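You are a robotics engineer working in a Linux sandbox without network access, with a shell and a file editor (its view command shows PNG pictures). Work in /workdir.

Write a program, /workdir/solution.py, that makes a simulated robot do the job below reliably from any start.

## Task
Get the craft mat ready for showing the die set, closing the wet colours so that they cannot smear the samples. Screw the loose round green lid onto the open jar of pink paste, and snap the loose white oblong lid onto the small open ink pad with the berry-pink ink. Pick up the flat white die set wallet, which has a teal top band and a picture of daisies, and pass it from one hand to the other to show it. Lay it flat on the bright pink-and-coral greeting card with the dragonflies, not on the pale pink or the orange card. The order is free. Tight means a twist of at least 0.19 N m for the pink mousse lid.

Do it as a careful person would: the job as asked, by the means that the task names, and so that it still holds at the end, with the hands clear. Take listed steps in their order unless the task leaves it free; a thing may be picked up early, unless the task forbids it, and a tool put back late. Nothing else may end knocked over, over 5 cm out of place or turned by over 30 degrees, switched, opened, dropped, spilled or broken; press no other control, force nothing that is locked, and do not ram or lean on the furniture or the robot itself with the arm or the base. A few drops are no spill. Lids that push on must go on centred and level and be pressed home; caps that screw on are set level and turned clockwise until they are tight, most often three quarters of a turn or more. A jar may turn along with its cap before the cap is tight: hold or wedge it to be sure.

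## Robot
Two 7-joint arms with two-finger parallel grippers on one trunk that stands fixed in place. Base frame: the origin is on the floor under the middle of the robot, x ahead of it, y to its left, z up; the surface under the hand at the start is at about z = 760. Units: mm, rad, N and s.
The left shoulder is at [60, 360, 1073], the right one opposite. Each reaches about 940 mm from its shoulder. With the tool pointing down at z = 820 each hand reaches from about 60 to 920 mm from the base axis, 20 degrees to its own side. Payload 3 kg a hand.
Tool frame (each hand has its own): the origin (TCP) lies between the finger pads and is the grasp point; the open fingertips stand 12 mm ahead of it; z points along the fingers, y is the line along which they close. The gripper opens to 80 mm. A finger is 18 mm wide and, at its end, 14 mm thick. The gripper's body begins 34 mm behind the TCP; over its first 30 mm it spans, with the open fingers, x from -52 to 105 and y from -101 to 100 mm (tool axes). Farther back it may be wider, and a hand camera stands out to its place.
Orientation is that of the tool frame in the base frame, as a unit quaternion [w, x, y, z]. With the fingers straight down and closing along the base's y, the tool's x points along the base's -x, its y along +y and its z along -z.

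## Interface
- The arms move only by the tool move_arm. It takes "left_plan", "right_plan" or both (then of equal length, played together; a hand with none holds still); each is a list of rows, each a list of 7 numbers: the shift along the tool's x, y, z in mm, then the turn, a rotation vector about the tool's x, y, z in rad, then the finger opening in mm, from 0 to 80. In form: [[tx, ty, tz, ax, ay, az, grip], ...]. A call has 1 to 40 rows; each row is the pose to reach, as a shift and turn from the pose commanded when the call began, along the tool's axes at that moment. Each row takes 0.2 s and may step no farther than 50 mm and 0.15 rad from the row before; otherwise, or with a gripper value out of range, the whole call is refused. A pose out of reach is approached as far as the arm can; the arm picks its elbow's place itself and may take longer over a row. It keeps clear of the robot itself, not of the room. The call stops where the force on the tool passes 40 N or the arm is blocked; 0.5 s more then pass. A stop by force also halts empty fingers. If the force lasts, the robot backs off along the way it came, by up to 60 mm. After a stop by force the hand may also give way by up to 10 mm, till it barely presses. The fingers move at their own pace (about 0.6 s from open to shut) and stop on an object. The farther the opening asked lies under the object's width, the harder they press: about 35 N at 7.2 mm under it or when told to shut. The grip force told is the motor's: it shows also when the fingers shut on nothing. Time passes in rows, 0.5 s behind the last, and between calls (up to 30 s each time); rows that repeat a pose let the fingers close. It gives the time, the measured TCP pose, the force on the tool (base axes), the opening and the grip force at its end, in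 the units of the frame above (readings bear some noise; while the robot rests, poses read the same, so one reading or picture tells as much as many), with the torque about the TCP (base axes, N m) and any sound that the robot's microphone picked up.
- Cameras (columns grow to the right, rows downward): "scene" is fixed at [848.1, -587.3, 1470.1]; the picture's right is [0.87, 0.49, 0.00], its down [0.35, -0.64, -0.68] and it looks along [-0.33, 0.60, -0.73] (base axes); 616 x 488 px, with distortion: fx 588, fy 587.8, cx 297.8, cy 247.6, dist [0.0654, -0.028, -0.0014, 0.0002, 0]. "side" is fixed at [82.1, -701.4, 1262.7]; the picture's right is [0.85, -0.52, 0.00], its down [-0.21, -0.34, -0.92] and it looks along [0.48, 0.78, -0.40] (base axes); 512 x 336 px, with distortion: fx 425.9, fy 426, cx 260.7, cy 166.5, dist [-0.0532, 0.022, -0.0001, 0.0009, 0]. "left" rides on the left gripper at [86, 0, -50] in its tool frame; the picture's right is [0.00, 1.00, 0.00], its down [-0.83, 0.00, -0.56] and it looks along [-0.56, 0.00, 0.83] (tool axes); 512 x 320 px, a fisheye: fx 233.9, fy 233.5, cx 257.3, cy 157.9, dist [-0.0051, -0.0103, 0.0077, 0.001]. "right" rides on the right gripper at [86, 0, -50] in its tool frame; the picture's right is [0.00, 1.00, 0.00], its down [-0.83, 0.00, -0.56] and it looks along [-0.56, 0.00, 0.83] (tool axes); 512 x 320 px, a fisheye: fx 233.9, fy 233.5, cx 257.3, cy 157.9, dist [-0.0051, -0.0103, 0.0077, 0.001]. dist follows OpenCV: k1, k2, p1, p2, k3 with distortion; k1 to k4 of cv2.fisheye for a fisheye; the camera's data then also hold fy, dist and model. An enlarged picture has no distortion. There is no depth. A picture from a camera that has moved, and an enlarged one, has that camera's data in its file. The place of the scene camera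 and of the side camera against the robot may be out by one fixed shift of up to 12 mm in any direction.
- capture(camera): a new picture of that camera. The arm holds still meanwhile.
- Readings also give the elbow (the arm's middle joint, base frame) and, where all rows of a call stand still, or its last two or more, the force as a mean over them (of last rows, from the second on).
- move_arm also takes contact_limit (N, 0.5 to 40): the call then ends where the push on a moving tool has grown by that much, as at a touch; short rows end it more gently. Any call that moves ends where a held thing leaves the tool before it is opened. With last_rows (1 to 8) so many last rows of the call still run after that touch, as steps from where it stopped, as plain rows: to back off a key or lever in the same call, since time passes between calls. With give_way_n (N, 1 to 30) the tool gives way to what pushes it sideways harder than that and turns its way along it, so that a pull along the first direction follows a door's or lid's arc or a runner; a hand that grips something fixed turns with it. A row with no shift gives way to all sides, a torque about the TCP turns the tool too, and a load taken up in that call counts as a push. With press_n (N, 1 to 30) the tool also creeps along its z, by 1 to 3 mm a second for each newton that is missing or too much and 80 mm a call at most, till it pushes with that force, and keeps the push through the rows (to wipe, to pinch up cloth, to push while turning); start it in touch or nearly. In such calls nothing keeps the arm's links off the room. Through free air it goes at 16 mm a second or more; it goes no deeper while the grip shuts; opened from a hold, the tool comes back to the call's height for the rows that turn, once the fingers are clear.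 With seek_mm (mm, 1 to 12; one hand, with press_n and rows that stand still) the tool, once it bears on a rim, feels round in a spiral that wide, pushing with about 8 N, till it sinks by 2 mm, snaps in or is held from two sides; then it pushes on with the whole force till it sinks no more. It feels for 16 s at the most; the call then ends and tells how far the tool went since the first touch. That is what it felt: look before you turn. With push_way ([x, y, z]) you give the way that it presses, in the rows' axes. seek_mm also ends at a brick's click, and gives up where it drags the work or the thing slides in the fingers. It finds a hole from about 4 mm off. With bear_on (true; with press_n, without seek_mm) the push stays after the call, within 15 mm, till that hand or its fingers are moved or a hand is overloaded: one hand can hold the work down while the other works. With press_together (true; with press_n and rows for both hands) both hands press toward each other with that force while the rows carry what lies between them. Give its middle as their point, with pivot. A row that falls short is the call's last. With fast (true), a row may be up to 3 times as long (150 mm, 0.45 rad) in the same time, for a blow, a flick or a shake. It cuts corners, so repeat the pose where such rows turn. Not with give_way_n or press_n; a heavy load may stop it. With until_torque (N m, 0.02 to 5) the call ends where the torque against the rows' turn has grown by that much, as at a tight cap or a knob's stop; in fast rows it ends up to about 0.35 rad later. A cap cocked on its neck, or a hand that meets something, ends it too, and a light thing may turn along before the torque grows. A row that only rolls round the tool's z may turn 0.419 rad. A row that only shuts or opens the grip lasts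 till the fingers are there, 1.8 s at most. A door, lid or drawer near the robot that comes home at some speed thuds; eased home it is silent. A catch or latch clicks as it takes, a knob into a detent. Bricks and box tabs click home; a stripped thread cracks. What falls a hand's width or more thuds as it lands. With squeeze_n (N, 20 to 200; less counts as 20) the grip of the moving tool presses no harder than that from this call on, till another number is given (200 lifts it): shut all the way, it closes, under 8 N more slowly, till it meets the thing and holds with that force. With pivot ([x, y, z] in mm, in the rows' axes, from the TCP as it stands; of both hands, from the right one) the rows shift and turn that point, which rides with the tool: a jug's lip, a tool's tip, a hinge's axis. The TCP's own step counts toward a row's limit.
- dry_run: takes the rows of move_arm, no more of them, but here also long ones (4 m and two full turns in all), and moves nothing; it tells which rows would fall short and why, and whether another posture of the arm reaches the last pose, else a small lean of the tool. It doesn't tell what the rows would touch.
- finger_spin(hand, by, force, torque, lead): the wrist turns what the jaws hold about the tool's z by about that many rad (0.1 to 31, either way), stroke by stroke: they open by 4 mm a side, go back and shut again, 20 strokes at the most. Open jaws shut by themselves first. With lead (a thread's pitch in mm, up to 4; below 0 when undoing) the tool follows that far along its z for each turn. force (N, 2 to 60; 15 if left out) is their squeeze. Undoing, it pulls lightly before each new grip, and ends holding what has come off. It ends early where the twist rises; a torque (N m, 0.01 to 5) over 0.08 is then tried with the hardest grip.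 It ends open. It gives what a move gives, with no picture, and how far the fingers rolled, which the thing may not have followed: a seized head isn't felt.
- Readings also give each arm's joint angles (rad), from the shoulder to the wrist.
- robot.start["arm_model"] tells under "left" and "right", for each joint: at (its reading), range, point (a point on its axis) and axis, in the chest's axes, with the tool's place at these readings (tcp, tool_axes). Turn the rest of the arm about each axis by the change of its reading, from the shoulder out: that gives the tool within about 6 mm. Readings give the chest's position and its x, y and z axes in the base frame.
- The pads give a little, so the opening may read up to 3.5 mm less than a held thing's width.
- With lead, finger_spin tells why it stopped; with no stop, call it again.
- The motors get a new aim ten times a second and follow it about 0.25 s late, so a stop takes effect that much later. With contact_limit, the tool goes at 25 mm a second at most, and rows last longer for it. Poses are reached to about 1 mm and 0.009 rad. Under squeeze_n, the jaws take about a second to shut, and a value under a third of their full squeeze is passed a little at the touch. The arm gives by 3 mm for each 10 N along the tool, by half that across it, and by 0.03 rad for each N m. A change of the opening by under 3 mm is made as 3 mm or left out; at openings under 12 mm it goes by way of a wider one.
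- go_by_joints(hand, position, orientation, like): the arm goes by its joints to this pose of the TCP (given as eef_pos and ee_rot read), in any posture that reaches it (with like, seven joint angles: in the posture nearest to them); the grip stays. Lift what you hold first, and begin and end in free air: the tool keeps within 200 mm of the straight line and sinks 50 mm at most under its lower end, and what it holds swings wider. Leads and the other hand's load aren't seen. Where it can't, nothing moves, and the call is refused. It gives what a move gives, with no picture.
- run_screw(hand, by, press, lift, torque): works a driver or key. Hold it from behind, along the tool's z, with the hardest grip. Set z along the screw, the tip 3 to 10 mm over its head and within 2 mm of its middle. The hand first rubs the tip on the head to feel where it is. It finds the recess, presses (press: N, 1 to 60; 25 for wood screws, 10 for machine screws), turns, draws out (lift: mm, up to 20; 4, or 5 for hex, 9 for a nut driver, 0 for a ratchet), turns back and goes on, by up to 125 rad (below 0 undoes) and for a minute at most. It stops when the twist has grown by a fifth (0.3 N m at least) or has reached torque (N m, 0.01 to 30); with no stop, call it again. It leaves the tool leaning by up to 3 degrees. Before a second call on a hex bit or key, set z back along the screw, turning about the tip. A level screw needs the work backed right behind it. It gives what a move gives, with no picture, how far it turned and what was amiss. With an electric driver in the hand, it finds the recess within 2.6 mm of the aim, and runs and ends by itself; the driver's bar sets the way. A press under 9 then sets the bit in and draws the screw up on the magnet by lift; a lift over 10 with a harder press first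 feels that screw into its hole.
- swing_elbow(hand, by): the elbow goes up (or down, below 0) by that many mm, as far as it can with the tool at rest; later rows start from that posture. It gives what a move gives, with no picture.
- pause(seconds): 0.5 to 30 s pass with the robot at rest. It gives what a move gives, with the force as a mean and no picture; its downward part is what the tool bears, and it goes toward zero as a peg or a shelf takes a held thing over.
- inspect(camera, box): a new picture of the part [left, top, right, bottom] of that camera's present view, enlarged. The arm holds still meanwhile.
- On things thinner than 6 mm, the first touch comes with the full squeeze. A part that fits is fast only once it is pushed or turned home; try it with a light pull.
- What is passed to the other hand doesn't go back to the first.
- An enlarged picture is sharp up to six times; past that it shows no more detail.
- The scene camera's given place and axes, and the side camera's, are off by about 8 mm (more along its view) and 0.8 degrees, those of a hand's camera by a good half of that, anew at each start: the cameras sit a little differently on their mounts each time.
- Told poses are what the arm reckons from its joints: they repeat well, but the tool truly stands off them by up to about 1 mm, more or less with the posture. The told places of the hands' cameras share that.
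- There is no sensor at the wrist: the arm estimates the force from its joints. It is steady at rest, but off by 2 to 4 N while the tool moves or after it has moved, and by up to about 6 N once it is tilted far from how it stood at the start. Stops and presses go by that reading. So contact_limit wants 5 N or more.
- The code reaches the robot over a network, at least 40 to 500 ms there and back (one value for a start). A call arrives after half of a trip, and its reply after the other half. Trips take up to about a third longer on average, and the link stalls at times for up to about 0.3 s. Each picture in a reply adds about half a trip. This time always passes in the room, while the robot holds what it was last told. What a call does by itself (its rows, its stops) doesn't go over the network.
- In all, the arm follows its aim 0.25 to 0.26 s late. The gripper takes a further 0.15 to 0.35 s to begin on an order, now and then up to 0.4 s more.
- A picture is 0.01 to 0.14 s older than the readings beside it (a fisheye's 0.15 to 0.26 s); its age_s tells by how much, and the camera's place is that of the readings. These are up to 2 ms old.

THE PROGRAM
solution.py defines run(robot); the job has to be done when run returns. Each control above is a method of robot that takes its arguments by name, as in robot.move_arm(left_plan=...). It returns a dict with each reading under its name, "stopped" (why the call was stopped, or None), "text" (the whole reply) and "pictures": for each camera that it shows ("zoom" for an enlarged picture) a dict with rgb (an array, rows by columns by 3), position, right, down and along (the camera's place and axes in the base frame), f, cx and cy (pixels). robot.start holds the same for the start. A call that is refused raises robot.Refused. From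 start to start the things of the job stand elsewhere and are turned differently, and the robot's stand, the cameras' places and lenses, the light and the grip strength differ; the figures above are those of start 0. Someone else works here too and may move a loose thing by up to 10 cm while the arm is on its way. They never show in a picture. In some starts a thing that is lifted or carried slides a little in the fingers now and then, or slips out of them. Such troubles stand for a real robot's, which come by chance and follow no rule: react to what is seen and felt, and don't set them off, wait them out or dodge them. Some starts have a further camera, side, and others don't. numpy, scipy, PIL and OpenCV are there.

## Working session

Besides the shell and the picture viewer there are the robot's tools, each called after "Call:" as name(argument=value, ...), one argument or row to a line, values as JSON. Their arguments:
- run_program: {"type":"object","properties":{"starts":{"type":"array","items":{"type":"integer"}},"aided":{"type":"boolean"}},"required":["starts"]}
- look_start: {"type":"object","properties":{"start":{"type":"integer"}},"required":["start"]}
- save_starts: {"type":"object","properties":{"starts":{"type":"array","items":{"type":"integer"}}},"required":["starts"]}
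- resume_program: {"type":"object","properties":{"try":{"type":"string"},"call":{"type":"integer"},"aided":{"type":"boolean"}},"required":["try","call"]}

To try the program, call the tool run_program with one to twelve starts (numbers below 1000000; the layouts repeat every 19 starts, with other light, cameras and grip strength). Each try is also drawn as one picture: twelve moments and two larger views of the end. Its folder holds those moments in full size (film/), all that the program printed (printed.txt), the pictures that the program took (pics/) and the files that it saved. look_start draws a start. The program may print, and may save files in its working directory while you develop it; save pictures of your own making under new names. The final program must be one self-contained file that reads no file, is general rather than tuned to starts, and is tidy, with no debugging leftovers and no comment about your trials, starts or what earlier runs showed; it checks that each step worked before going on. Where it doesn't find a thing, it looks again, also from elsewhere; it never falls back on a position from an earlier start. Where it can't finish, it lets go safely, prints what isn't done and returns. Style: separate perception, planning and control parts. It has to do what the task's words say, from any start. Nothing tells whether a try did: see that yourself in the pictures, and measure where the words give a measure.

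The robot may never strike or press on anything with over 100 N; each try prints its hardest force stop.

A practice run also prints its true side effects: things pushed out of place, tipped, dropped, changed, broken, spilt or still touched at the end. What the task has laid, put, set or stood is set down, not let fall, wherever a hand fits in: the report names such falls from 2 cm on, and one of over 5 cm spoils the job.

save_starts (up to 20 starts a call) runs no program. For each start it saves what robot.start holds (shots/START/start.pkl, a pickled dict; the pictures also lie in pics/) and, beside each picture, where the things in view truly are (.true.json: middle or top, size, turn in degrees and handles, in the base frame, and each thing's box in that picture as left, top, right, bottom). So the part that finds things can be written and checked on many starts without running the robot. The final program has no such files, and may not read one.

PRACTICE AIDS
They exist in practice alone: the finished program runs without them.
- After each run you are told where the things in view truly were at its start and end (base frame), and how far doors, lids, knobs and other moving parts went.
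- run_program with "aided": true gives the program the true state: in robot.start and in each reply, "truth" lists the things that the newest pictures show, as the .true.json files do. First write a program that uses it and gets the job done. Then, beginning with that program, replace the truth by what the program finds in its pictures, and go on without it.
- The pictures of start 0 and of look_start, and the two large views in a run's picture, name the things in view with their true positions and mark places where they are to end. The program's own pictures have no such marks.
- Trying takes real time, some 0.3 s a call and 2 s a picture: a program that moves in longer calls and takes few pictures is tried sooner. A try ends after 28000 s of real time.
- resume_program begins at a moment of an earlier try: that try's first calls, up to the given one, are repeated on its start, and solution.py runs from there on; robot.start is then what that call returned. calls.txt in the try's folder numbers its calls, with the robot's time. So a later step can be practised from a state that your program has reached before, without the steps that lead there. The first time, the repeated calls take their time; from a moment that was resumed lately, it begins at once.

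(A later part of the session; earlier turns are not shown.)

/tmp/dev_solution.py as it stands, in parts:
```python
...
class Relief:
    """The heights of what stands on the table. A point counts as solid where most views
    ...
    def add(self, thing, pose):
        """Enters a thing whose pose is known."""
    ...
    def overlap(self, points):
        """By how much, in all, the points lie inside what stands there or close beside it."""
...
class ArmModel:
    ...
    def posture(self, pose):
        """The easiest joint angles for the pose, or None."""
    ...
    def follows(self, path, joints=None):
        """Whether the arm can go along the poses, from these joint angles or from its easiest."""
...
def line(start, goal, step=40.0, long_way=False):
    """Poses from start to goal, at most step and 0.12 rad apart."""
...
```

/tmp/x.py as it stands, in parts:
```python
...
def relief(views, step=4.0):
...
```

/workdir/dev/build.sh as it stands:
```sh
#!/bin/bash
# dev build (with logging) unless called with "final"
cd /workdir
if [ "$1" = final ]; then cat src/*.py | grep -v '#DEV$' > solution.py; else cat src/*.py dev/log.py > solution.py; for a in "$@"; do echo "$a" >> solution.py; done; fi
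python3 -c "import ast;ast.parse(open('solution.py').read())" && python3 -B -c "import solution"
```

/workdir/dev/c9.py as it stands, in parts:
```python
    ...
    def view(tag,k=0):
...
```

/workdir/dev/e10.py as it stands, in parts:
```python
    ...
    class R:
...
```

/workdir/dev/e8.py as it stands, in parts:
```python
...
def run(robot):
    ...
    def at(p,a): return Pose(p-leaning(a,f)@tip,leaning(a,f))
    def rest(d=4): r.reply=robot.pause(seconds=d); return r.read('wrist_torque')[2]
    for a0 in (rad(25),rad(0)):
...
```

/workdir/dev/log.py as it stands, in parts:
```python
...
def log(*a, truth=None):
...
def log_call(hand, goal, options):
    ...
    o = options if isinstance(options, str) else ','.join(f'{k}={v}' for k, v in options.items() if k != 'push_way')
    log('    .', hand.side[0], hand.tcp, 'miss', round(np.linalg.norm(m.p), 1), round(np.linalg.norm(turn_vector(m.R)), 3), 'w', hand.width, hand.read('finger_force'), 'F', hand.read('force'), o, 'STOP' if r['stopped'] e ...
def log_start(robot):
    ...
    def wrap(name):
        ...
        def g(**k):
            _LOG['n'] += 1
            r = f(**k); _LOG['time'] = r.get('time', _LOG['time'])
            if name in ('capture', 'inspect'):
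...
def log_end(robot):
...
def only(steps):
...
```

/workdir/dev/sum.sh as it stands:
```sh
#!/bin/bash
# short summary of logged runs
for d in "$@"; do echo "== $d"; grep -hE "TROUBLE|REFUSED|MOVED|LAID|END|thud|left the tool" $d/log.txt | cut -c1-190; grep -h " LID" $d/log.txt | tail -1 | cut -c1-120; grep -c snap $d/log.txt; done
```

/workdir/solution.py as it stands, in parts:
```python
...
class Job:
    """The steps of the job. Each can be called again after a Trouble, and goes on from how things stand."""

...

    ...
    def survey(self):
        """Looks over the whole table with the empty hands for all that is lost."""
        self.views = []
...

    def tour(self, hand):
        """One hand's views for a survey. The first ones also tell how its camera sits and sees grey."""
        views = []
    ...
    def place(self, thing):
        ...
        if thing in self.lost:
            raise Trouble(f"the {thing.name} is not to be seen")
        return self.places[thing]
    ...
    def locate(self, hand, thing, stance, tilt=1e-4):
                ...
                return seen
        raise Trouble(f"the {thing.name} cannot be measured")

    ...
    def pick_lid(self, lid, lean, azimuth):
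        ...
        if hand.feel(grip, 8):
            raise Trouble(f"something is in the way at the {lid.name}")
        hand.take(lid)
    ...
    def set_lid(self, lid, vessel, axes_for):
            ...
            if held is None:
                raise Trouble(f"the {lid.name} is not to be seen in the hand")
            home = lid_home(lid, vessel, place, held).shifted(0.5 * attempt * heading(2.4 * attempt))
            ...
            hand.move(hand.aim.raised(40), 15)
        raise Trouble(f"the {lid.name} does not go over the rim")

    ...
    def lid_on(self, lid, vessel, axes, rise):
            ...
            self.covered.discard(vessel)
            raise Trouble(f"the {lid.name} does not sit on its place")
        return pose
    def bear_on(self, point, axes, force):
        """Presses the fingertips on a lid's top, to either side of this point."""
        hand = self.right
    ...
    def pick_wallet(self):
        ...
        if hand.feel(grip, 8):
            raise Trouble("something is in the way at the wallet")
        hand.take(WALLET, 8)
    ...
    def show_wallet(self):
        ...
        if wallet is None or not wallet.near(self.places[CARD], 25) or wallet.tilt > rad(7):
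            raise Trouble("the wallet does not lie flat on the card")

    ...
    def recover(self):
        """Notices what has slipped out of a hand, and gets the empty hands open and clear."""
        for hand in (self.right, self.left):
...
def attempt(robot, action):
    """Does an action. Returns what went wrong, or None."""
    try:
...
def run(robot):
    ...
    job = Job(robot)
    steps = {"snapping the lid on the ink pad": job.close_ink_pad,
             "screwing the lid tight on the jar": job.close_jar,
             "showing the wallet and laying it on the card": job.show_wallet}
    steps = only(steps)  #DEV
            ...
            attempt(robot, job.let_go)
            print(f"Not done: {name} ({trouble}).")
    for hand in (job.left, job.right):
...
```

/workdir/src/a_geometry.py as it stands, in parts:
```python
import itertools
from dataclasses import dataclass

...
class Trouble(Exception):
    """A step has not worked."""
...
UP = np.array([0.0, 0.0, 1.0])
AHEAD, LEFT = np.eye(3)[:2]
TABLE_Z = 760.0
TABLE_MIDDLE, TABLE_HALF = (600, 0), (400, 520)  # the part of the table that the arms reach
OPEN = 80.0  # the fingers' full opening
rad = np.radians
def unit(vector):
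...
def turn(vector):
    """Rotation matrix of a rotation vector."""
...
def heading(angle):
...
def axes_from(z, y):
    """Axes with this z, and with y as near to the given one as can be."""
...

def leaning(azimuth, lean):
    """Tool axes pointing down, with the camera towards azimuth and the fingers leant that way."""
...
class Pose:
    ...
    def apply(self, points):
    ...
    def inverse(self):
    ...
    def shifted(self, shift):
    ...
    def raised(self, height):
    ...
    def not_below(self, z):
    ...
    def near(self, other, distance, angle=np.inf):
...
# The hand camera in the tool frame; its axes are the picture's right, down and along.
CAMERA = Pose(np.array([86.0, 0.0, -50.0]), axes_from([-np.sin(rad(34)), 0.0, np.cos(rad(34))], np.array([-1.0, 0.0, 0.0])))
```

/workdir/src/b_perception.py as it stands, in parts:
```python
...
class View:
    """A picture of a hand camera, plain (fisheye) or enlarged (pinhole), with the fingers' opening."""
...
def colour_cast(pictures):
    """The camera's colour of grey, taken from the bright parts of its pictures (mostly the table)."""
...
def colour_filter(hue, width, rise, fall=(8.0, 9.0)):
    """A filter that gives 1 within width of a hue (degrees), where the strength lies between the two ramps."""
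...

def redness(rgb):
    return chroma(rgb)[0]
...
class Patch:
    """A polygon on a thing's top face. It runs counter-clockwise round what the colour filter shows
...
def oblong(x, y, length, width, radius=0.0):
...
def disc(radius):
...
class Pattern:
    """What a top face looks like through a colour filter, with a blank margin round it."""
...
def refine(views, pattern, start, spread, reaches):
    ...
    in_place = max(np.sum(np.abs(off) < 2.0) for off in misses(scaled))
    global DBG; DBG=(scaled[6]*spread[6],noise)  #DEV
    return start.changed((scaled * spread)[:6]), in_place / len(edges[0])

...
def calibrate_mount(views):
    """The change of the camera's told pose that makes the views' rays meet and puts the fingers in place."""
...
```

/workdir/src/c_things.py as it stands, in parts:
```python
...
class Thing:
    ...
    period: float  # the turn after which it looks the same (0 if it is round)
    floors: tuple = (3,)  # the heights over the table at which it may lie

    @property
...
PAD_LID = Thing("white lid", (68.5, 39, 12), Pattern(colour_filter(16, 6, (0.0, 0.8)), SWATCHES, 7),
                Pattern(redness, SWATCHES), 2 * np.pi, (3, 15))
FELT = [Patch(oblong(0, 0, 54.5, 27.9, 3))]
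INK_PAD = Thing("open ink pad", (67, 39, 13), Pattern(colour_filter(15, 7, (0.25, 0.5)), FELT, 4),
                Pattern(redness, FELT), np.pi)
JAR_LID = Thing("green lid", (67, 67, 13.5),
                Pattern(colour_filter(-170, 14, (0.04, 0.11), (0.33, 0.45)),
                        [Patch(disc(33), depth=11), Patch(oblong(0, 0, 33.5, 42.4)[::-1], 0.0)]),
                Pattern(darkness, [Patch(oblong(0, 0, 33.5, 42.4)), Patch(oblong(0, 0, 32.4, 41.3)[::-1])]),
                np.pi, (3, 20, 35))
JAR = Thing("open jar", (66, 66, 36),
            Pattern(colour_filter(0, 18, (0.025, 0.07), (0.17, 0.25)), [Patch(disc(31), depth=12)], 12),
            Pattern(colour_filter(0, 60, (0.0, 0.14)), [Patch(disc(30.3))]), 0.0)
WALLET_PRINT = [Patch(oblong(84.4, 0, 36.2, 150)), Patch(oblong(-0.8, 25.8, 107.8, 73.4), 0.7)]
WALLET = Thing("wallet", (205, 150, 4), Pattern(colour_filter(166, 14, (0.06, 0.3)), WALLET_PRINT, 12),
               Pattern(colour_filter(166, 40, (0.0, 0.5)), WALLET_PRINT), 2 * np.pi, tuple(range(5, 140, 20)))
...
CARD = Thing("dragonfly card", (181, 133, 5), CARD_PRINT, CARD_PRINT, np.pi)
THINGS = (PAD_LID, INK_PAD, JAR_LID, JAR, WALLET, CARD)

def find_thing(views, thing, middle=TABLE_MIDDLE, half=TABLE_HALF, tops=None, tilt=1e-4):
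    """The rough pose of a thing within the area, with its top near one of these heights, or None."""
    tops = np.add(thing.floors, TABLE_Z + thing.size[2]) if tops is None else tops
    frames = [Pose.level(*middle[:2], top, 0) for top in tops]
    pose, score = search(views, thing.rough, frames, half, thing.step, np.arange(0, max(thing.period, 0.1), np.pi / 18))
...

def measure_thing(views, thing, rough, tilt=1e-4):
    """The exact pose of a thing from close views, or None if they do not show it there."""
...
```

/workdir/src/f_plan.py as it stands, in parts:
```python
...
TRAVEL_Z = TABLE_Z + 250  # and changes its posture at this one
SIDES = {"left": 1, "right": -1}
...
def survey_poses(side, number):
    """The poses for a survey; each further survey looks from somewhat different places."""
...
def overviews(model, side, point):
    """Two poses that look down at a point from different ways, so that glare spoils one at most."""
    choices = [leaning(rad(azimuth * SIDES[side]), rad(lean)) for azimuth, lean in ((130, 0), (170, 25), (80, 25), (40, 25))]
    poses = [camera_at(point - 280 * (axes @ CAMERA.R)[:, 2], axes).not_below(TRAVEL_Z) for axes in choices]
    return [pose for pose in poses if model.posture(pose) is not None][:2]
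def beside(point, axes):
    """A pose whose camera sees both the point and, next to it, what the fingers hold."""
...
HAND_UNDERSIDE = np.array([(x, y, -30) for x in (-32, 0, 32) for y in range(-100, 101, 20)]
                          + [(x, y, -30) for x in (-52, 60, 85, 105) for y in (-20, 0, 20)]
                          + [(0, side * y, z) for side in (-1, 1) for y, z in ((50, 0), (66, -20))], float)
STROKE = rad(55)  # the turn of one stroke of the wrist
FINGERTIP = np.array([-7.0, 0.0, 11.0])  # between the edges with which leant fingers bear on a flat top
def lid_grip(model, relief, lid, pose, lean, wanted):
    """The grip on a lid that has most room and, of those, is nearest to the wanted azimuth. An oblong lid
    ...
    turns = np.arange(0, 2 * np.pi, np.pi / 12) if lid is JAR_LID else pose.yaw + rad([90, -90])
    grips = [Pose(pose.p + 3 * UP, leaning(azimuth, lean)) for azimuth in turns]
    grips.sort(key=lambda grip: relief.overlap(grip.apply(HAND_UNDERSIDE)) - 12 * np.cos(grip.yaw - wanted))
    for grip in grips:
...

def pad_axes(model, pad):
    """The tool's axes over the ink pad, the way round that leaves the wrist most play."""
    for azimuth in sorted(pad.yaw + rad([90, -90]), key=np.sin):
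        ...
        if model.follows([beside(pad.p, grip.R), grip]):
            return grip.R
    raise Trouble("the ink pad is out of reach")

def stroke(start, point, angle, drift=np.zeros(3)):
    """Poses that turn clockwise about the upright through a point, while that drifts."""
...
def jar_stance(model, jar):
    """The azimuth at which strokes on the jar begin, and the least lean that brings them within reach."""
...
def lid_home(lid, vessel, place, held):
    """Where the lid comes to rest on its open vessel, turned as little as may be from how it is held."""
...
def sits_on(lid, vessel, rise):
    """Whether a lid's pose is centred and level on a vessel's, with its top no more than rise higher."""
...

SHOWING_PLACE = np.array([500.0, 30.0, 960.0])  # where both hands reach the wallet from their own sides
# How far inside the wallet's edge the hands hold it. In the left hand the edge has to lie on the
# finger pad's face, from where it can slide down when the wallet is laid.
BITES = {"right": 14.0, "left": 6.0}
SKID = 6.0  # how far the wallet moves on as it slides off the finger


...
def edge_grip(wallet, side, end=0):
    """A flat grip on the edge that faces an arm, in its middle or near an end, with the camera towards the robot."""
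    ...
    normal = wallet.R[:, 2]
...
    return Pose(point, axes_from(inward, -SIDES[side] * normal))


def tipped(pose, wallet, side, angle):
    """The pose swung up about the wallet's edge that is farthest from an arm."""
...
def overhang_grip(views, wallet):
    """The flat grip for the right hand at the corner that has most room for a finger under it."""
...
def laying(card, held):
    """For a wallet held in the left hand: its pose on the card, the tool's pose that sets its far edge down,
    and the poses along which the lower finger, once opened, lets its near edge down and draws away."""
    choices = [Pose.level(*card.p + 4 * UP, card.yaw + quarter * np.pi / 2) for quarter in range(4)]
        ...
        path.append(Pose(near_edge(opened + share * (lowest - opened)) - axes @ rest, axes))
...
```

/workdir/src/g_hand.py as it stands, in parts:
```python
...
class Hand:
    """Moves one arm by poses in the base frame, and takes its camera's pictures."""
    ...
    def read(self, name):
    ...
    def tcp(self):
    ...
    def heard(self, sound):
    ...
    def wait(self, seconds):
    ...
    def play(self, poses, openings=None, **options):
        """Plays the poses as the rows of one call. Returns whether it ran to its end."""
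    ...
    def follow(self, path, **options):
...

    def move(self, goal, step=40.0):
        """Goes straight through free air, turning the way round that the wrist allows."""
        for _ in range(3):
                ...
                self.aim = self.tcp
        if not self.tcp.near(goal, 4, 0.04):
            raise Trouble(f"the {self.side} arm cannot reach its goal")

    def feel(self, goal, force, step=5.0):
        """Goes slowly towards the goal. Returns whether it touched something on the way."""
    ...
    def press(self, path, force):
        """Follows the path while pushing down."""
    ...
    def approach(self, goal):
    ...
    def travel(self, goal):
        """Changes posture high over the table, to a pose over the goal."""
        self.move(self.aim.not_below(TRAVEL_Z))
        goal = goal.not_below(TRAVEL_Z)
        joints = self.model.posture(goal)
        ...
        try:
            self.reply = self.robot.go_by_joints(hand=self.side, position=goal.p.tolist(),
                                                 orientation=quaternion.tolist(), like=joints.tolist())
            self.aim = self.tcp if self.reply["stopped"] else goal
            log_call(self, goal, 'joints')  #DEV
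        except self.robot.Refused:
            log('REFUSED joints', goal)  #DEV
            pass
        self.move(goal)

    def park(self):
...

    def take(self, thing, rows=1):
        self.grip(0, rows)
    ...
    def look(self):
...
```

```bash
cd /workdir; cp -r src /tmp/src_v1; python3 - <<'E'
def sub(p,*pairs):
    s=open(p).read()
    for a,b in pairs:
        assert s.count(a)==1,(p,a,s.count(a))
        s=s.replace(a,b)
    open(p,'w').write(s)

sub('src/a_geometry.py',
("import itertools\n",'''"""Gets a craft mat ready for showing a die set.

The right hand snaps the white lid on the open ink pad and screws the green lid on the open jar. Then it
takes the die set wallet off its rack and passes it to the left hand, which lays it on the dragonfly card.
All things are found and measured in the pictures of the two hand cameras.
"""
import itertools
'''),
("""def leaning(azimuth, lean):""",'''def tilting(normal):
    """The least rotation that takes the upright to a normal."""
    return turn(np.cross(UP, normal) / np.sinc(np.arccos(np.clip(normal[2], -1, 1)) / np.pi))


def leaning(azimuth, lean):'''),
("""CAMERA = Pose(np.array([86.0, 0.0, -50.0]), axes_from([-np.sin(rad(34)), 0.0, np.cos(rad(34))], np.array([-1.0, 0.0, 0.0])))""",
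"""CAMERA = Pose(np.array([86.0, 0.0, -50.0]), axes_from([-np.sin(rad(34)), 0.0, np.cos(rad(34))], -AHEAD))"""))

sub('src/b_perception.py',
("""def redness(rgb):""",'''def pink_or_glare(rgb):
    """Passes what is faintly pink, unless it is too dark to tell, and what glare has whitened."""
    level = cv2.GaussianBlur(rgb.mean(axis=-1), None, 0.6)
    bright = np.percentile(level, 95)
    pink = colour_filter(0, 60, (0.0, 0.07))(rgb) * np.interp(level, [40, 70], [0, 1])
    return np.float32(np.maximum(pink, np.interp(level, [bright, bright + 25], [0, 1])))


def redness(rgb):'''),
("    global DBG; DBG=(scaled[6]*spread[6],noise)  #DEV\n",""))

sub('src/c_things.py',
("Pattern(colour_filter(0, 60, (0.0, 0.14)), [Patch(disc(30.3))])","Pattern(pink_or_glare, [Patch(disc(30.55))])"),
("""    floors: tuple = (3,)  # the heights over the table at which it may lie
""","""    floors: tuple = (3,)  # the heights over the table at which it is looked for first
"""),
("2 * np.pi, (3, 15))","2 * np.pi)"),
("""                Pattern(darkness, [Patch(oblong(0, 0, 33.5, 42.4)), Patch(oblong(0, 0, 32.4, 41.3)[::-1])]),
                np.pi, (3, 20, 35))""","""                Pattern(darkness, [Patch(oblong(0, 0, 33.5, 42.4)), Patch(oblong(0, 0, 32.4, 41.3)[::-1])]), np.pi)"""),
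('''def find_thing(views, thing, middle=TABLE_MIDDLE, half=TABLE_HALF, tops=None, tilt=1e-4):
    """The rough pose of a thing within the area, with its top near one of these heights, or None."""
    tops = np.add(thing.floors, TABLE_Z + thing.size[2]) if tops is None else tops
''','''def find_thing(views, thing, middle, half, tops, tilt=1e-4):
    """The rough pose of a thing within the area, with its top near one of these heights, or None."""
'''),
("""def measure_thing(""",'''def find_anywhere(views, thing, middle=TABLE_MIDDLE, half=TABLE_HALF):
    """The rough pose of a thing that lies at its usual height or on top of something else, or None."""
    tops = TABLE_Z + thing.size[2] + np.array(thing.floors)
    return (find_thing(views, thing, middle, half, tops)
            or find_thing(views, thing, middle, half, tops[0] + np.arange(10, 65, 10), 0.2))


def measure_thing('''))

sub('src/f_plan.py',
("""    choices = [leaning(rad(azimuth * SIDES[side]), rad(lean)) for azimuth, lean in ((130, 0), (170, 25), (80, 25), (40, 25))]
""","""    ways = rad([(130, 0), (170, 25), (80, 25), (40, 25)])
    choices = [leaning(azimuth * SIDES[side], lean) for azimuth, lean in ways]
"""),
("""    grips = [Pose(pose.p + 3 * UP, leaning(azimuth, lean)) for azimuth in turns]
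""","""    normal = pose.R[:, 2]
    grips = [Pose(pose.p + 3 * normal, tilting(normal) @ leaning(azimuth, lean)) for azimuth in turns]
"""),
('''def pad_axes(model, pad):
    """The tool's axes over the ink pad, the way round that leaves the wrist most play."""''','''def pad_stance(model, pad):
    """The tool's azimuth and lean over the ink pad, the way round that leaves the wrist most play."""'''),
("""            return grip.R
    raise Trouble("the ink pad""","""            return azimuth, 0.0
    raise Trouble("the ink pad"""),
("""SHOWING_PLACE = np.array([500.0, 30.0, 960.0])  # where both hands reach the wallet from their own sides
""","""SHOWING_LIFT = 100.0  # how high over its rack the wallet is shown and passed
"""),
("""SKID = 6.0  # how far the wallet moves on as it slides off the finger
""","""SKID = 3.0  # how far the wallet moves on as it slides off the finger
"""),
("""    point = wallet.p - normal * WALLET.size[2] / 2 - inward * (depth / 2 - BITES[side]) + np.cross(normal, inward) * end * (length / 2 - 32)
""","""    point = wallet.p - normal * WALLET.size[2] / 2 - inward * (depth / 2 - BITES[side])
    point += np.cross(normal, inward) * end * (length / 2 - 32)
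"""),
('''    """For a wallet held in the left hand: its pose on the card, the tool's pose that sets its far edge down,
    and the poses along which the lower finger, once opened, lets its near edge down and draws away."""''',
'''    """For a wallet held in the left hand: the tool's pose that sets its far edge on the card, and the poses
    along which the lower finger, once opened, lets its near edge down. The last step is brisk, so that the
    finger leaves the wallet behind."""'''),
("""    return wallet, start, path + line(path[-1], path[-1].shifted(-24 * inward), 3.0)
""",'''    return start, path + [path[-1], path[-1].shifted(3 * UP - 45 * inward)]


def lies_on(wallet, card):
    return wallet.near(card, 25) and wallet.tilt < rad(7)


def dragging(model, relief, wallet, card):
    """The left tool's pose that presses on a lying wallet, if possible beside the card so that this stays
    behind, and the shift that brings the wallet to the card's middle."""
    shift = (card.p - wallet.p) * [1, 1, 0]
    spots = wallet.apply([(x, y, 12) for x in (-60, 0, 60) for y in (-40, 0, 40)])
    starts = [Pose(spot, leaning(azimuth, 0)) for spot in spots for azimuth in rad([90, 135, 180, 225])]

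    def cost(start):
        hand = np.vstack([start.shifted(share * shift).apply(HAND_UNDERSIDE) for share in (0, 0.5, 1)])
        return relief.overlap(hand) + (start.p - wallet.p) @ unit(shift)

    for start in sorted(starts, key=cost):
        if model.follows([start.not_below(TRAVEL_Z), start, start.shifted(shift)]):
            return start, shift
    raise Trouble("the wallet is out of reach")
'''))

sub('src/g_hand.py',
('''    def move(self, goal, step=40.0):
        """Goes straight through free air, turning the way round that the wrist allows."""''','''    def move(self, goal, step=40.0, slack=4.0):
        """Goes straight through free air, turning the way round that the wrist allows."""'''),
("if not self.tcp.near(goal, 4, 0.04):","if not self.tcp.near(goal, slack, slack / 100):"),
('''    def feel(self''','''    def withdraw(self):
        """Draws back from what it is at, and goes up to where it may change its posture."""
        if self.aim.p[2] < TRAVEL_Z - 40:
            self.move(self.aim.shifted(-40 * self.aim.R[:, 2]), 15, 30)
        self.move(self.aim.not_below(TRAVEL_Z), slack=80)

    def feel(self'''),
("""        self.move(self.aim.not_below(TRAVEL_Z))
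        goal = goal""","""        self.move(self.aim.not_below(TRAVEL_Z), slack=80)
        goal = goal"""),
("""        try:
            self.reply = self.robot.go_by""","""        with suppress(self.robot.Refused):
            self.reply = self.robot.go_by"""),
("""        except self.robot.Refused:
            log('REFUSED joints', goal)  #DEV
            pass
""",""),
("""    def take(self, thing, rows=1):""","""    def take(self, thing, rows=1):"""))
sub('src/a_geometry.py',("from dataclasses","from contextlib import suppress\nfrom dataclasses"))
E
cat > src/h_job.py <<'E'


# ======================================================================================
# Control: the job
# ======================================================================================

TIGHT = 0.19  # N m
ATTEMPTS = 6


class Job:
    """The steps of the job. Each can be called again after a Trouble, and goes on from how things stand."""

    def __init__(self, robot):
        self.left, self.right = Hand(robot, "left"), Hand(robot, "right")
        self.places = {}  # where each thing was last seen
        self.lost = set(THINGS)  # the things that have to be looked for
        self.surveys, self.views, self.relief = 0, [], None
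        self.covered = set()  # the vessels on which a lid has been set
        self.snapped = False  # whether the ink pad's lid has been heard to snap
        self.loose_top = None  # the height of the jar's lid before it was turned
        self.passed = False  # whether the wallet has changed hands

    # ---- Keeping track of the things ----

    def survey(self):
        """Looks over the whole table with the empty hands for all that is lost."""
        self.views = []
        for hand, other in ((self.left, self.right), (self.right, self.left)):
            if not hand.load:
                other.park()
                self.views += self.tour(hand)
        self.surveys += 1
        self.relief = Relief(self.views)
        for thing in list(self.lost):
            self.note(thing, find_anywhere(self.views, thing))
        if WALLET not in self.lost:
            self.relief.add(WALLET, self.places[WALLET])

    def tour(self, hand):
        """One hand's views for a survey. The first ones also tell how its camera sits and sees grey."""
        views = []
        for pose in survey_poses(hand.side, self.surveys):
            if hand.model.posture(pose) is not None:
                hand.travel(pose)
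                views.append(hand.look())
        if self.surveys == 0:
            hand.mount, hand.cast = calibrate_mount(views), colour_cast([view.picture for view in views])
            log('mount', hand.side, hand.mount * [1, 1, 1, 1e3, 1e3, 1e3], hand.cast)  #DEV
        return [View(view.picture, view.opening, hand.mount, hand.cast) for view in views]

    def note(self, thing, pose):
        if pose is None:
            self.lost.add(thing)
        else:
            self.lost.discard(thing)
            self.places[thing] = pose

    def place(self, thing):
        if thing in self.lost:
            self.survey()
        if thing in self.lost:
            raise Trouble(f"the {thing.name} is not to be seen")
        return self.places[thing]

    def locate(self, thing, stance, tilt=1e-4):
        """Measures a small thing from the right hand's pose that stance gives for its place. If it is not
        there, looks for it from higher up and follows it."""
        hand = self.right
        for attempt in range(5):
            expected = self.place(thing)
            hand.approach(stance(expected).shifted(5 * attempt * heading(2.4 * attempt)))
            seen = hand.sight(thing, expected.p, 60, tilt)
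            if seen and stance(seen).near(stance(expected), 12, 0.3):
                self.note(thing, seen)
                return seen
            log('MOVED', thing.name, expected, seen)  #DEV
            if seen is None:
                hand.withdraw()
                seen = find_anywhere([hand.look()], thing, expected.p, 150)
            self.note(thing, seen)
        raise Trouble(f"the {thing.name} cannot be measured")

    # ---- Lids ----

    def pick_lid(self, lid, azimuth, lean):
        hand = self.right

        def grip_on(pose):
            return lid_grip(hand.model, self.relief, lid, pose, lean, azimuth)

        above = grip_on(self.place(lid))
        self.left.park()
        hand.travel(above)
        grip = grip_on(self.locate(lid, lambda pose: grip_on(pose).raised(50), 0.1))
        hand.approach(grip.raised(30))
        if hand.feel(grip, 8):
            raise Trouble(f"something is in the way at the {lid.name}")
        hand.take(lid)
        hand.move(grip.raised(40), 15)

    def set_lid(self, lid, vessel, stance):
        """Brings the lid to its vessel and lowers it over the rim, with the tool as stance gives it."""
        hand = self.right
        azimuth, lean = stance(hand.model, self.place(vessel))
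        if hand.load is not lid:
            self.pick_lid(lid, azimuth, lean)
        for attempt in range(5):
            place = self.locate(vessel, lambda pose: beside(pose.p, leaning(*stance(hand.model, pose))))
            held = hand.sight(lid, hand.tcp.p - 4 * UP, 20, 0.1)
            if held is None:
                raise Trouble(f"the {lid.name} is not to be seen in the hand")
            home = lid_home(lid, vessel, place, held).shifted(0.5 * attempt * heading(2.4 * attempt))
            goal = home @ held.inverse() @ hand.tcp
            hand.move(goal.raised(45), 20)
            hand.move(goal.raised(14), 15)
            touched = hand.feel(goal.raised(-5), 6, 2.0)
            log('TOUCH', lid.name, touched, hand.tcp.p - goal.p)  #DEV
            if touched and hand.holds(lid) and hand.tcp.p[2] < goal.p[2] + 3.3:
                self.note(lid, home)
                self.covered.add(vessel)
                return
            hand.move(hand.aim.raised(40), 15)
        raise Trouble(f"the {lid.name} does not go over the rim")

    def leave_lid(self):
        """Opens the fingers and lifts them off a lid."""
        hand = self.right
        if hand.load:
            hand.release()
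        hand.move(hand.aim.raised(30), 12)
        if hand.opening < OPEN:
            hand.release()

    def see_lid(self, lid, axes):
        return self.locate(lid, lambda pose: Pose(pose.p + 50 * UP, axes), 0.05)

    def check_seat(self, lid, vessel, axes, rise):
        """The pose of a lid that sits on its vessel. One that does not will have to be set anew."""
        pose = self.see_lid(lid, axes)
        log('SEAT', lid.name, pose.p - self.places[vessel].p, np.degrees(pose.tilt))  #DEV
        if not sits_on(pose, self.places[vessel], rise):
            self.covered.discard(vessel)
            raise Trouble(f"the {lid.name} does not sit on its place")
        return pose

    def bear_on(self, point, axes, force):
        """Presses the fingertips on a lid's top, to either side of this point."""
        hand = self.right
        tip = FINGERTIP * [np.sign(axes[2, 0].round(2)), 1, 1]
        hand.grip(46)
        hand.move(Pose(point + 5 * UP - axes @ tip, axes), 15)
        hand.press([hand.aim] * 10, force)

    def close_ink_pad(self):
        """Presses the lid home in the grip and, if it has not been heard to snap, again with the fingertips."""
        hand = self.right
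        if INK_PAD not in self.covered:
            self.set_lid(PAD_LID, INK_PAD, pad_stance)
            hand.press([hand.aim] * 10, 22)
            self.snapped = hand.heard("snap")
            self.leave_lid()
        axes = leaning(*pad_stance(hand.model, self.places[INK_PAD]))
        lid = self.check_seat(PAD_LID, INK_PAD, axes, 9.5)
        if not self.snapped:
            self.bear_on(lid.p, axes, 30)
            self.snapped = hand.heard("snap")
            self.leave_lid()
            self.check_seat(PAD_LID, INK_PAD, axes, 9.5 if self.snapped else 6)

    def close_jar(self):
        if JAR not in self.covered:
            self.set_lid(JAR_LID, JAR, jar_stance)
            self.leave_lid()
        axes = leaning(*jar_stance(self.right.model, self.places[JAR]))
        if self.loose_top is None:
            lid = self.check_seat(JAR_LID, JAR, axes, 10)
            self.loose_top = lid.p[2]
        else:
            lid = self.see_lid(JAR_LID, axes)
        self.screw_down(lid, axes)

    def screw_down(self, lid, axes):
        """Turns the lid under the fingertips, whose push also holds the jar against the mat, until it has
        sunk along its thread and is tight.

        The reading of the torque has an unknown offset that stays the same at rest. So a stroke's twist
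        is at least what the reading falls by while the arm rests and the jar creeps out from under it.
        """
        hand, twist = self.right, 0.0
        for _ in range(14):
            self.bear_on(lid.p, axes, 30)
            homeward = np.clip((self.places[JAR].p - lid.p) * [1, 1, 0], -3, 3)
            hand.press(stroke(hand.aim, lid.p, STROKE if twist < TIGHT / 2 else STROKE / 4, homeward), 30)
            twist = hand.read("wrist_torque")[2]
            hand.wait(5)
            twist -= hand.read("wrist_torque")[2]
            self.leave_lid()
            lid = self.see_lid(JAR_LID, axes)
            log('LID', lid.p - self.places[JAR].p, 'sunk', round(self.loose_top - lid.p[2], 1), 'twist', round(twist, 2))  #DEV
            if twist >= TIGHT and lid.p[2] < self.loose_top - 1.2 and lid.tilt < rad(3):
                return
        raise Trouble(f"the {JAR_LID.name} has not been felt to come tight")

    # ---- The wallet ----

    def check_wallet(self, hand, expected, tilt):
        """The wallet's pose, as this hand sees it from above."""
        self.note(WALLET, hand.overview(WALLET, expected.p, tilt))
        if WALLET in self.lost:
            raise Trouble("the wallet is not where it should be")
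        return self.places[WALLET]

    def pick_wallet(self):
        """Takes the wallet by a corner that overhangs its rack, while the other hand watches from above."""
        hand = self.right
        expected = self.place(WALLET)
        flat = overhang_grip(self.views, expected)
        grip = tipped(flat, expected, "right", np.arcsin((TABLE_Z + 111 - flat.p[2]) / 135))
        self.left.park()
        hand.travel(grip.shifted(50 * AHEAD - 60 * flat.R[:, 2]))
        hand.move(grip.shifted(-60 * flat.R[:, 2]), 25)
        wallet = self.check_wallet(self.left, expected, 1e-4)
        if not wallet.near(expected, 12, 0.1):
            self.lost.add(WALLET)
            raise Trouble("the wallet has moved")
        flat, grip = (wallet @ expected.inverse() @ pose for pose in (flat, grip))
        if hand.feel(grip, 8):
            raise Trouble("something is in the way at the wallet")
        hand.take(WALLET, 8)
        self.left.park()
        hand.move(grip.raised(30), 10)
        hand.move(flat.raised(SHOWING_LIFT), 15)
        self.note(WALLET, wallet.raised(SHOWING_LIFT))

    def pass_wallet(self):
        giver, taker = self.right, self.left
        grip = edge_grip(self.check_wallet(taker, self.places[WALLET], 0.1), "left")
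        taker.travel(grip.shifted(120 * LEFT + 100 * UP))
        taker.move(grip.shifted(-50 * grip.R[:, 2]), 30)
        if taker.feel(grip, 8):
            raise Trouble("something is in the way at the wallet")
        taker.take(WALLET, 4)
        giver.release()
        self.passed = True
        giver.move(giver.aim.shifted(-100 * LEFT), 20)

    def lay_wallet(self):
        hand = self.left
        held = hand.tcp.inverse() @ self.check_wallet(self.right, hand.tcp @ Pose(60 * UP, np.eye(3)), 0.1)
        self.right.park()
        for _ in range(4):
            expected = self.place(CARD)
            hand.move(laying(expected, held)[0].raised(70), 20)
            self.note(CARD, find_thing([hand.look()], CARD, expected.p, 130, [expected.p[2]]))
            if CARD not in self.lost and self.places[CARD].near(expected, 10):
                break
        self.set_wallet_down(self.place(CARD), held)

    def set_wallet_down(self, card, held):
        hand = self.left
        start, path = laying(card, held)
        hand.move(start.raised(20), 15)
        hand.feel(start.raised(2), 6, 3.0)
        hand.release(8)
        hand.follow(line(hand.aim, start, 3.0) + path)
        hand.move(hand.aim.shifted(30 * LEFT + 120 * UP), 25)
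        self.note(WALLET, card)

    def drag_wallet(self, wallet):
        """Slides a wallet that lies flat, but off the card's middle, to there under the fingertips."""
        hand = self.left
        start, shift = dragging(hand.model, self.relief, wallet, self.place(CARD))
        hand.travel(start)
        hand.grip(30)
        hand.move(start.raised(10), 25)
        hand.press([hand.aim] * 10, 6)
        hand.press(line(hand.aim, hand.aim.shifted(shift), 8), 6)
        hand.withdraw()
        hand.release()
        self.note(WALLET, wallet.shifted(shift))

    def show_wallet(self):
        self.place(CARD)
        if self.right.load is not WALLET and self.left.load is not WALLET:
            if not self.passed or self.place(WALLET).p[2] > TABLE_Z + 60:
                self.pick_wallet()
        if self.right.load is WALLET:
            self.pass_wallet()
        if self.left.load is WALLET:
            self.lay_wallet()
        self.right.park()
        for _ in range(3):
            wallet = self.check_wallet(self.left, self.places[WALLET], 0.05)
            log('LAID', wallet, self.places[CARD])  #DEV
            if lies_on(wallet, self.places[CARD]):
                return
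            self.drag_wallet(wallet)
        raise Trouble("the wallet does not lie flat on the card")

    # ---- After a trouble ----

    def recover(self):
        """Notices what has slipped out of a hand, and gets the empty hands open and clear."""
        for hand in (self.right, self.left):
            hand.wait(1)
            if hand.load and hand.holds(hand.load):
                continue
            if hand.load:
                self.lost.add(hand.load)
            hand.release()
            hand.withdraw()

    def let_go(self):
        """Sets down what is still held: back where it was taken, or the wallet, once passed, on the card."""
        self.recover()
        hand = self.right
        if hand.load:
            self.lost.add(hand.load)
            hand.approach(hand.source.raised(20))
            hand.feel(hand.source, 6)
            hand.release(6)
            hand.withdraw()
        if self.left.load:
            level = Pose.level(0, 0, 0, 0)
            hand.park()
            self.set_wallet_down(self.places[CARD], edge_grip(level, "left").inverse() @ level)


def attempt(robot, action):
    """Does an action. Returns what went wrong, or None."""
    try:
        action()
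    except (Trouble, robot.Refused) as trouble:
        log('TROUBLE', action.__name__, trouble)  #DEV
        return str(trouble)
    return None


def run(robot):
    log_start(robot)  #DEV
    job = Job(robot)
    steps = {"snapping the lid on the ink pad": job.close_ink_pad,
             "screwing the lid tight on the jar": job.close_jar,
             "showing the wallet and laying it on the card": job.show_wallet}
    steps = only(steps)  #DEV
    for name, step in steps.items():
        for count in range(1, ATTEMPTS + 1):
            trouble = attempt(robot, step)
            if trouble is None:
                break
            attempt(robot, job.let_go if count % 3 == 0 else job.recover)
        else:
            print(f"Not done: {name} ({trouble}).")
    for hand in (job.left, job.right):
        attempt(robot, hand.park)
    log_end(robot)  #DEV
E
python3 - <<'E'
p='/workdir/dev/log.py'; s=open(p).read()
s=s.replace("""'F', hand.read('force'), o,""","""'F', hand.read('force'), 'q', hand.read('joint angles').round(1), o,""")
s=s.replace("""            r = f(**k); _LOG""","""            try: r = f(**k)
            except robot.Refused as e:
                log('REFUSED', name, str(e)[:150]); raise
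            _LOG""")
open(p,'w').write(s)
E
sed -i 's/TROUBLE|REFUSED|MOVED|LAID/TROUBLE|REFUSED|MOVED|SEAT|LAID/' dev/sum.sh; bash dev/build.sh
```

```text
(no output)
```

Call:
run_program(
  starts=[116,110],
  aided=true,
)

```text
start 116: the program ran to its end; ended at 383 s after 213 calls; force stops 0; side effects: none; picture: runs/021_start116/film.png
truly, at the start (base frame, mm): pink mousse jar middle [783.0, -204.0, 784.0], turned -113.0 degrees; pink dye ink pad middle [539.0, -157.0, 773.0], turned -66.0 degrees; die set wallet middle [362.0, 130.0, 848.0], turned -90.0 degrees; dragonfly greeting card middle [646.0, 99.0, 769.0], turned -85.0 degrees; dragonfly greeting card front middle [646.0, 99.0, 771.0], turned to -0.0 degrees (shut 0.0, open 178.0); flower folder flap middle [639.0, 254.0, 774.0], turned to -0.0 degrees (shut 0.0, open 178.0); flower embossing folder middle [639.0, 254.0, 772.0], turned -68.0 degrees; flower folder sleeve middle [669.0, 266.0, 773.0], turned -68.0 degrees; pink blending tool middle [580.0, -305.0, 796.0], turned -90.0 degrees; white blending tool middle [650.0, -302.0, 796.0], turned -90.0 degrees; yellow blending tool middle [510.0, -305.0, 796.0], turned -90.0 degrees; leaf folder flap middle [607.0, 289.0, 769.0], turned to -0.0 degrees (shut 0.0, open 178.0); glass craft mat middle [645.0, 47.0, 763.0], turned -90.0 degrees; leaf embossing folder middle [607.0, 289.0, 767.0], turned -59.0 degrees; punch lever middle [699.0, -390.0, 807.0], turned to -0.0 degrees (shut 0.0, open 15.0); yellow pigment pad lid middle [669.0, -168.0, 815.0], turned -119.0 degrees
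truly, at the end (base frame, mm): pink mousse jar middle [783.0, -203.0, 784.0], turned -137.0 degrees; pink dye ink pad middle [545.0, -155.0, 773.0], turned -64.0 degrees; die set wallet middle [647.0, 92.0, 775.0], turned -86.0 degrees; wooden stamp middle [485.0, -405.0, 772.0], turned -82.0 degrees; yellow blending tool middle [510.0, -305.0, 796.0], turned -90.0 degrees; wooden stamp middle [550.0, -390.0, 772.0], turned -96.0 degrees; pink blending tool middle [580.0, -305.0, 796.0], turned -90.0 degrees; peach card blank front middle [560.0, 515.0, 764.0], turned to 2.4 degrees (shut 0.0, open 178.0); peach card blank middle [560.0, 515.0, 760.0], turned -92.0 degrees; cream card panel middle [545.0, -535.0, 760.0], turned -87.0 degrees; leaf folder flap middle [607.0, 289.0, 769.0], turned to -0.0 degrees (shut 0.0, open 178.0); leaf embossing folder middle [607.0, 289.0, 767.0], turned -59.0 degrees; white blending tool middle [650.0, -302.0, 796.0], turned -90.0 degrees; coral dye pad lid middle [556.0, -194.0, 778.0], turned -66.0 degrees; punch lever middle [699.0, -390.0, 807.0], turned to -0.0 degrees (shut 0.0, open 15.0); wooden card rack middle [390.0, 130.0, 803.0], turned -90.0 degrees
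truly, parts that move: dragonfly greeting card front turns from 0 (shut) to 178 (open) degrees: -0 at the start, -0 to -0 on the way, -0 at the end; flower folder flap turns from 0 (shut) to 178 (open) degrees: -0 at the start, -0 to -0 on the way, -0 at the end; leaf folder flap turns from 0 (shut) to 178 (open) degrees: -0 at the start, -0 to -0 on the way, -0 at the end; punch lever turns from 0 (shut) to 15 (open) degrees: -0 at the start, -0 to -0 on the way, -0 at the end; pale pink greeting card front turns from 0 (shut) to 178 (open) degrees: -0 at the start, -0 to -0 on the way, -0 at the end; die wallet cover turns from 0 (shut) to 178 (open) degrees: -0 at the start, -0 to -0 on the way, -0 at the end; orange card flap turns from 0 (shut) to 178 (open) degrees: -0 at the start, -0 to -0 on the way, -0 at the end; peach card blank front turns from 0 (shut) to 178 (open) degrees: 2.4 at the start, 2.4 to 2.4 on the way, 2.4 at the end

start 110: the program ran to its end; ended at 422 s after 231 calls; force stops 0; side effects: none; picture: runs/021_start110/film.png
truly, at the start (base frame, mm): pink mousse jar middle [889.0, -105.0, 784.0], turned 56.0 degrees; pink dye ink pad middle [639.0, -57.0, 773.0], turned -66.0 degrees; die set wallet middle [463.0, 230.0, 848.0], turned -90.0 degrees; dragonfly greeting card middle [747.0, 199.0, 769.0], turned -85.0 degrees; blue cleaning cloth middle [408.0, -642.0, 761.0], its own corners [[301.0, -545.0, 761.0], [309.0, -743.0, 761.0], [508.0, -735.0, 761.0], [500.0, -538.0, 761.0]], 100% lying open; die wallet cover middle [463.0, 230.0, 850.0], turned to -0.0 degrees (shut 0.0, open 178.0); white card blank front middle [635.0, -610.0, 764.0], turned to 2.4 degrees (shut 0.0, open 178.0); white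 card blank middle [635.0, -610.0, 760.0], turned -92.0 degrees; wooden card rack middle [490.0, 230.0, 803.0], turned -90.0 degrees; dragonfly greeting card front middle [747.0, 199.0, 771.0], turned to -0.0 degrees (shut 0.0, open 178.0); orange card flap middle [685.0, 75.0, 768.0], turned to -0.0 degrees (shut 0.0, open 178.0); glass craft mat middle [745.0, 147.0, 763.0], turned -90.0 degrees; flower folder flap middle [739.0, 354.0, 774.0], turned to -0.0 degrees (shut 0.0, open 178.0); flower embossing folder middle [739.0, 354.0, 772.0], turned -68.0 degrees; pink mousse lid middle [500.0, 50.0, 767.0], turned -90.0 degrees; leaf folder flap middle [707.0, 389.0, 769.0], turned to -0.0 degrees (shut 0.0, open 178.0)
truly, at the end (base frame, mm): pink mousse jar middle [890.0, -105.0, 784.0], turned 27.0 degrees; pink dye ink pad middle [641.0, -56.0, 773.0], turned -66.0 degrees; die set wallet middle [746.0, 193.0, 773.0], turned -85.0 degrees; wooden card rack middle [490.0, 230.0, 803.0], turned -90.0 degrees; wooden stamp middle [585.0, -305.0, 772.0], turned -82.0 degrees; blue cleaning cloth middle [408.0, -642.0, 761.0], its own corners [[301.0, -545.0, 761.0], [309.0, -743.0, 761.0], [508.0, -735.0, 761.0], [500.0, -538.0, 761.0]], 100% lying open; cream card panel middle [645.0, -435.0, 760.0], turned -87.0 degrees; wooden stamp middle [650.0, -290.0, 772.0], turned -96.0 degrees; yellow blending tool middle [610.0, -205.0, 796.0], turned -90.0 degrees; white card blank front middle [635.0, -610.0, 764.0], turned to 2.4 degrees (shut 0.0, open 178.0); leaf folder flap middle [707.0, 390.0, 769.0], turned to -0.0 degrees (shut 0.0, open 178.0); white card blank middle [635.0, -610.0, 760.0], turned -92.0 degrees; leaf embossing folder middle [707.0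, 390.0, 767.0], turned -59.0 degrees; peach card blank front middle [660.0, 615.0, 764.0], turned to 2.4 degrees (shut 0.0, open 178.0); peach card blank middle [660.0, 615.0, 760.0], turned -92.0 degrees; pink blending tool middle [680.0, -205.0, 796.0], turned -90.0 degrees
truly, parts that move: die wallet cover turns from 0 (shut) to 178 (open) degrees: -0 at the start, -0.1 to -0 on the way, -0 at the end; white card blank front turns from 0 (shut) to 178 (open) degrees: 2.4 at the start, 2.4 to 2.4 on the way, 2.4 at the end; dragonfly greeting card front turns from 0 (shut) to 178 (open) degrees: -0 at the start, -0 to -0 on the way, -0 at the end; orange card flap turns from 0 (shut) to 178 (open) degrees: -0 at the start, -0 to -0 on the way, -0 at the end; flower folder flap turns from 0 (shut) to 178 (open) degrees: -0 at the start, -0 to -0 on the way, -0 at the end; leaf folder flap turns from 0 (shut) to 178 (open) degrees: -0 at the start, -0 to -0 on the way, -0 at the end; pale pink greeting card front turns from 0 (shut) to 178 (open) degrees: -0 at the start, -0 to -0 on the way, -0 at the end; peach card blank front turns from 0 (shut) to 178 (open) degrees: 2.4 at the start, 2.4 to 2.4 on the way, 2.4 at the end
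```

```bash
cd /workdir; dev/sum.sh runs/021_*; grep -h " LID" runs/021_start116/log.txt
```

```text
== runs/021_start110
 50   96.7 SEAT white lid [1.96 0.82 5.34] 0.058167312233320764
 74  130.6 SEAT green lid [0.64 0.08 6.1 ] 0.2935383193833158
195  347.5 REFUSED go_by_joints it found no way there; nothing moved
198  355.5 TROUBLE show_wallet the right arm cannot reach its goal
204  363.1 REFUSED go_by_joints it found no way there; nothing moved
207  371.2 TROUBLE show_wallet the right arm cannot reach its goal
213  378.8 REFUSED go_by_joints it found no way there; nothing moved
216  386.9 TROUBLE show_wallet the right arm cannot reach its goal
230  417.9 LAID <[748.5 193.4 774.3] yaw 5.7 tilt 2.4> <[746.3 198.7 768.9] yaw 5.5 tilt 0.0>
231  421.8 END 353
169  298.2 LID [1.45 0.84 3.29] sunk 2.8 twist 0.19
1
== runs/021_start116
 49   96.5 SEAT white lid [5.74 1.66 5.16] 0.2121346688630177
 73  129.5 SEAT green lid [-0.34  0.27  7.58] 0.30441355491057465
212  378.9 LAID <[646.7  91.9 776.2] yaw 4.8 tilt 2.1> <[644.6  99.  773.9] yaw 5.2 tilt 0.0>
213  383.0 END 317
172  302.0 LID [-0.05  0.57  4.72] sunk 2.9 twist 0.29
1
 87  153.7 LID [0.07 0.4  6.98] sunk 0.6 twist -0.02
101  177.9 LID [0.09 0.93 6.82] sunk 0.8 twist -0.02
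116  203.4 LID [-0.59 -0.06  6.55] sunk 1.0 twist -0.03
130  228.3 LID [-0.63  0.57  5.75] sunk 1.8 twist 0.01
143  251.9 LID [0.68 0.56 5.33] sunk 2.3 twist 0.02
158  277.1 LID [0.75 0.48 5.3 ] sunk 2.3 twist -0.01
172  302.0 LID [-0.05  0.57  4.72] sunk 2.9 twist 0.29
```

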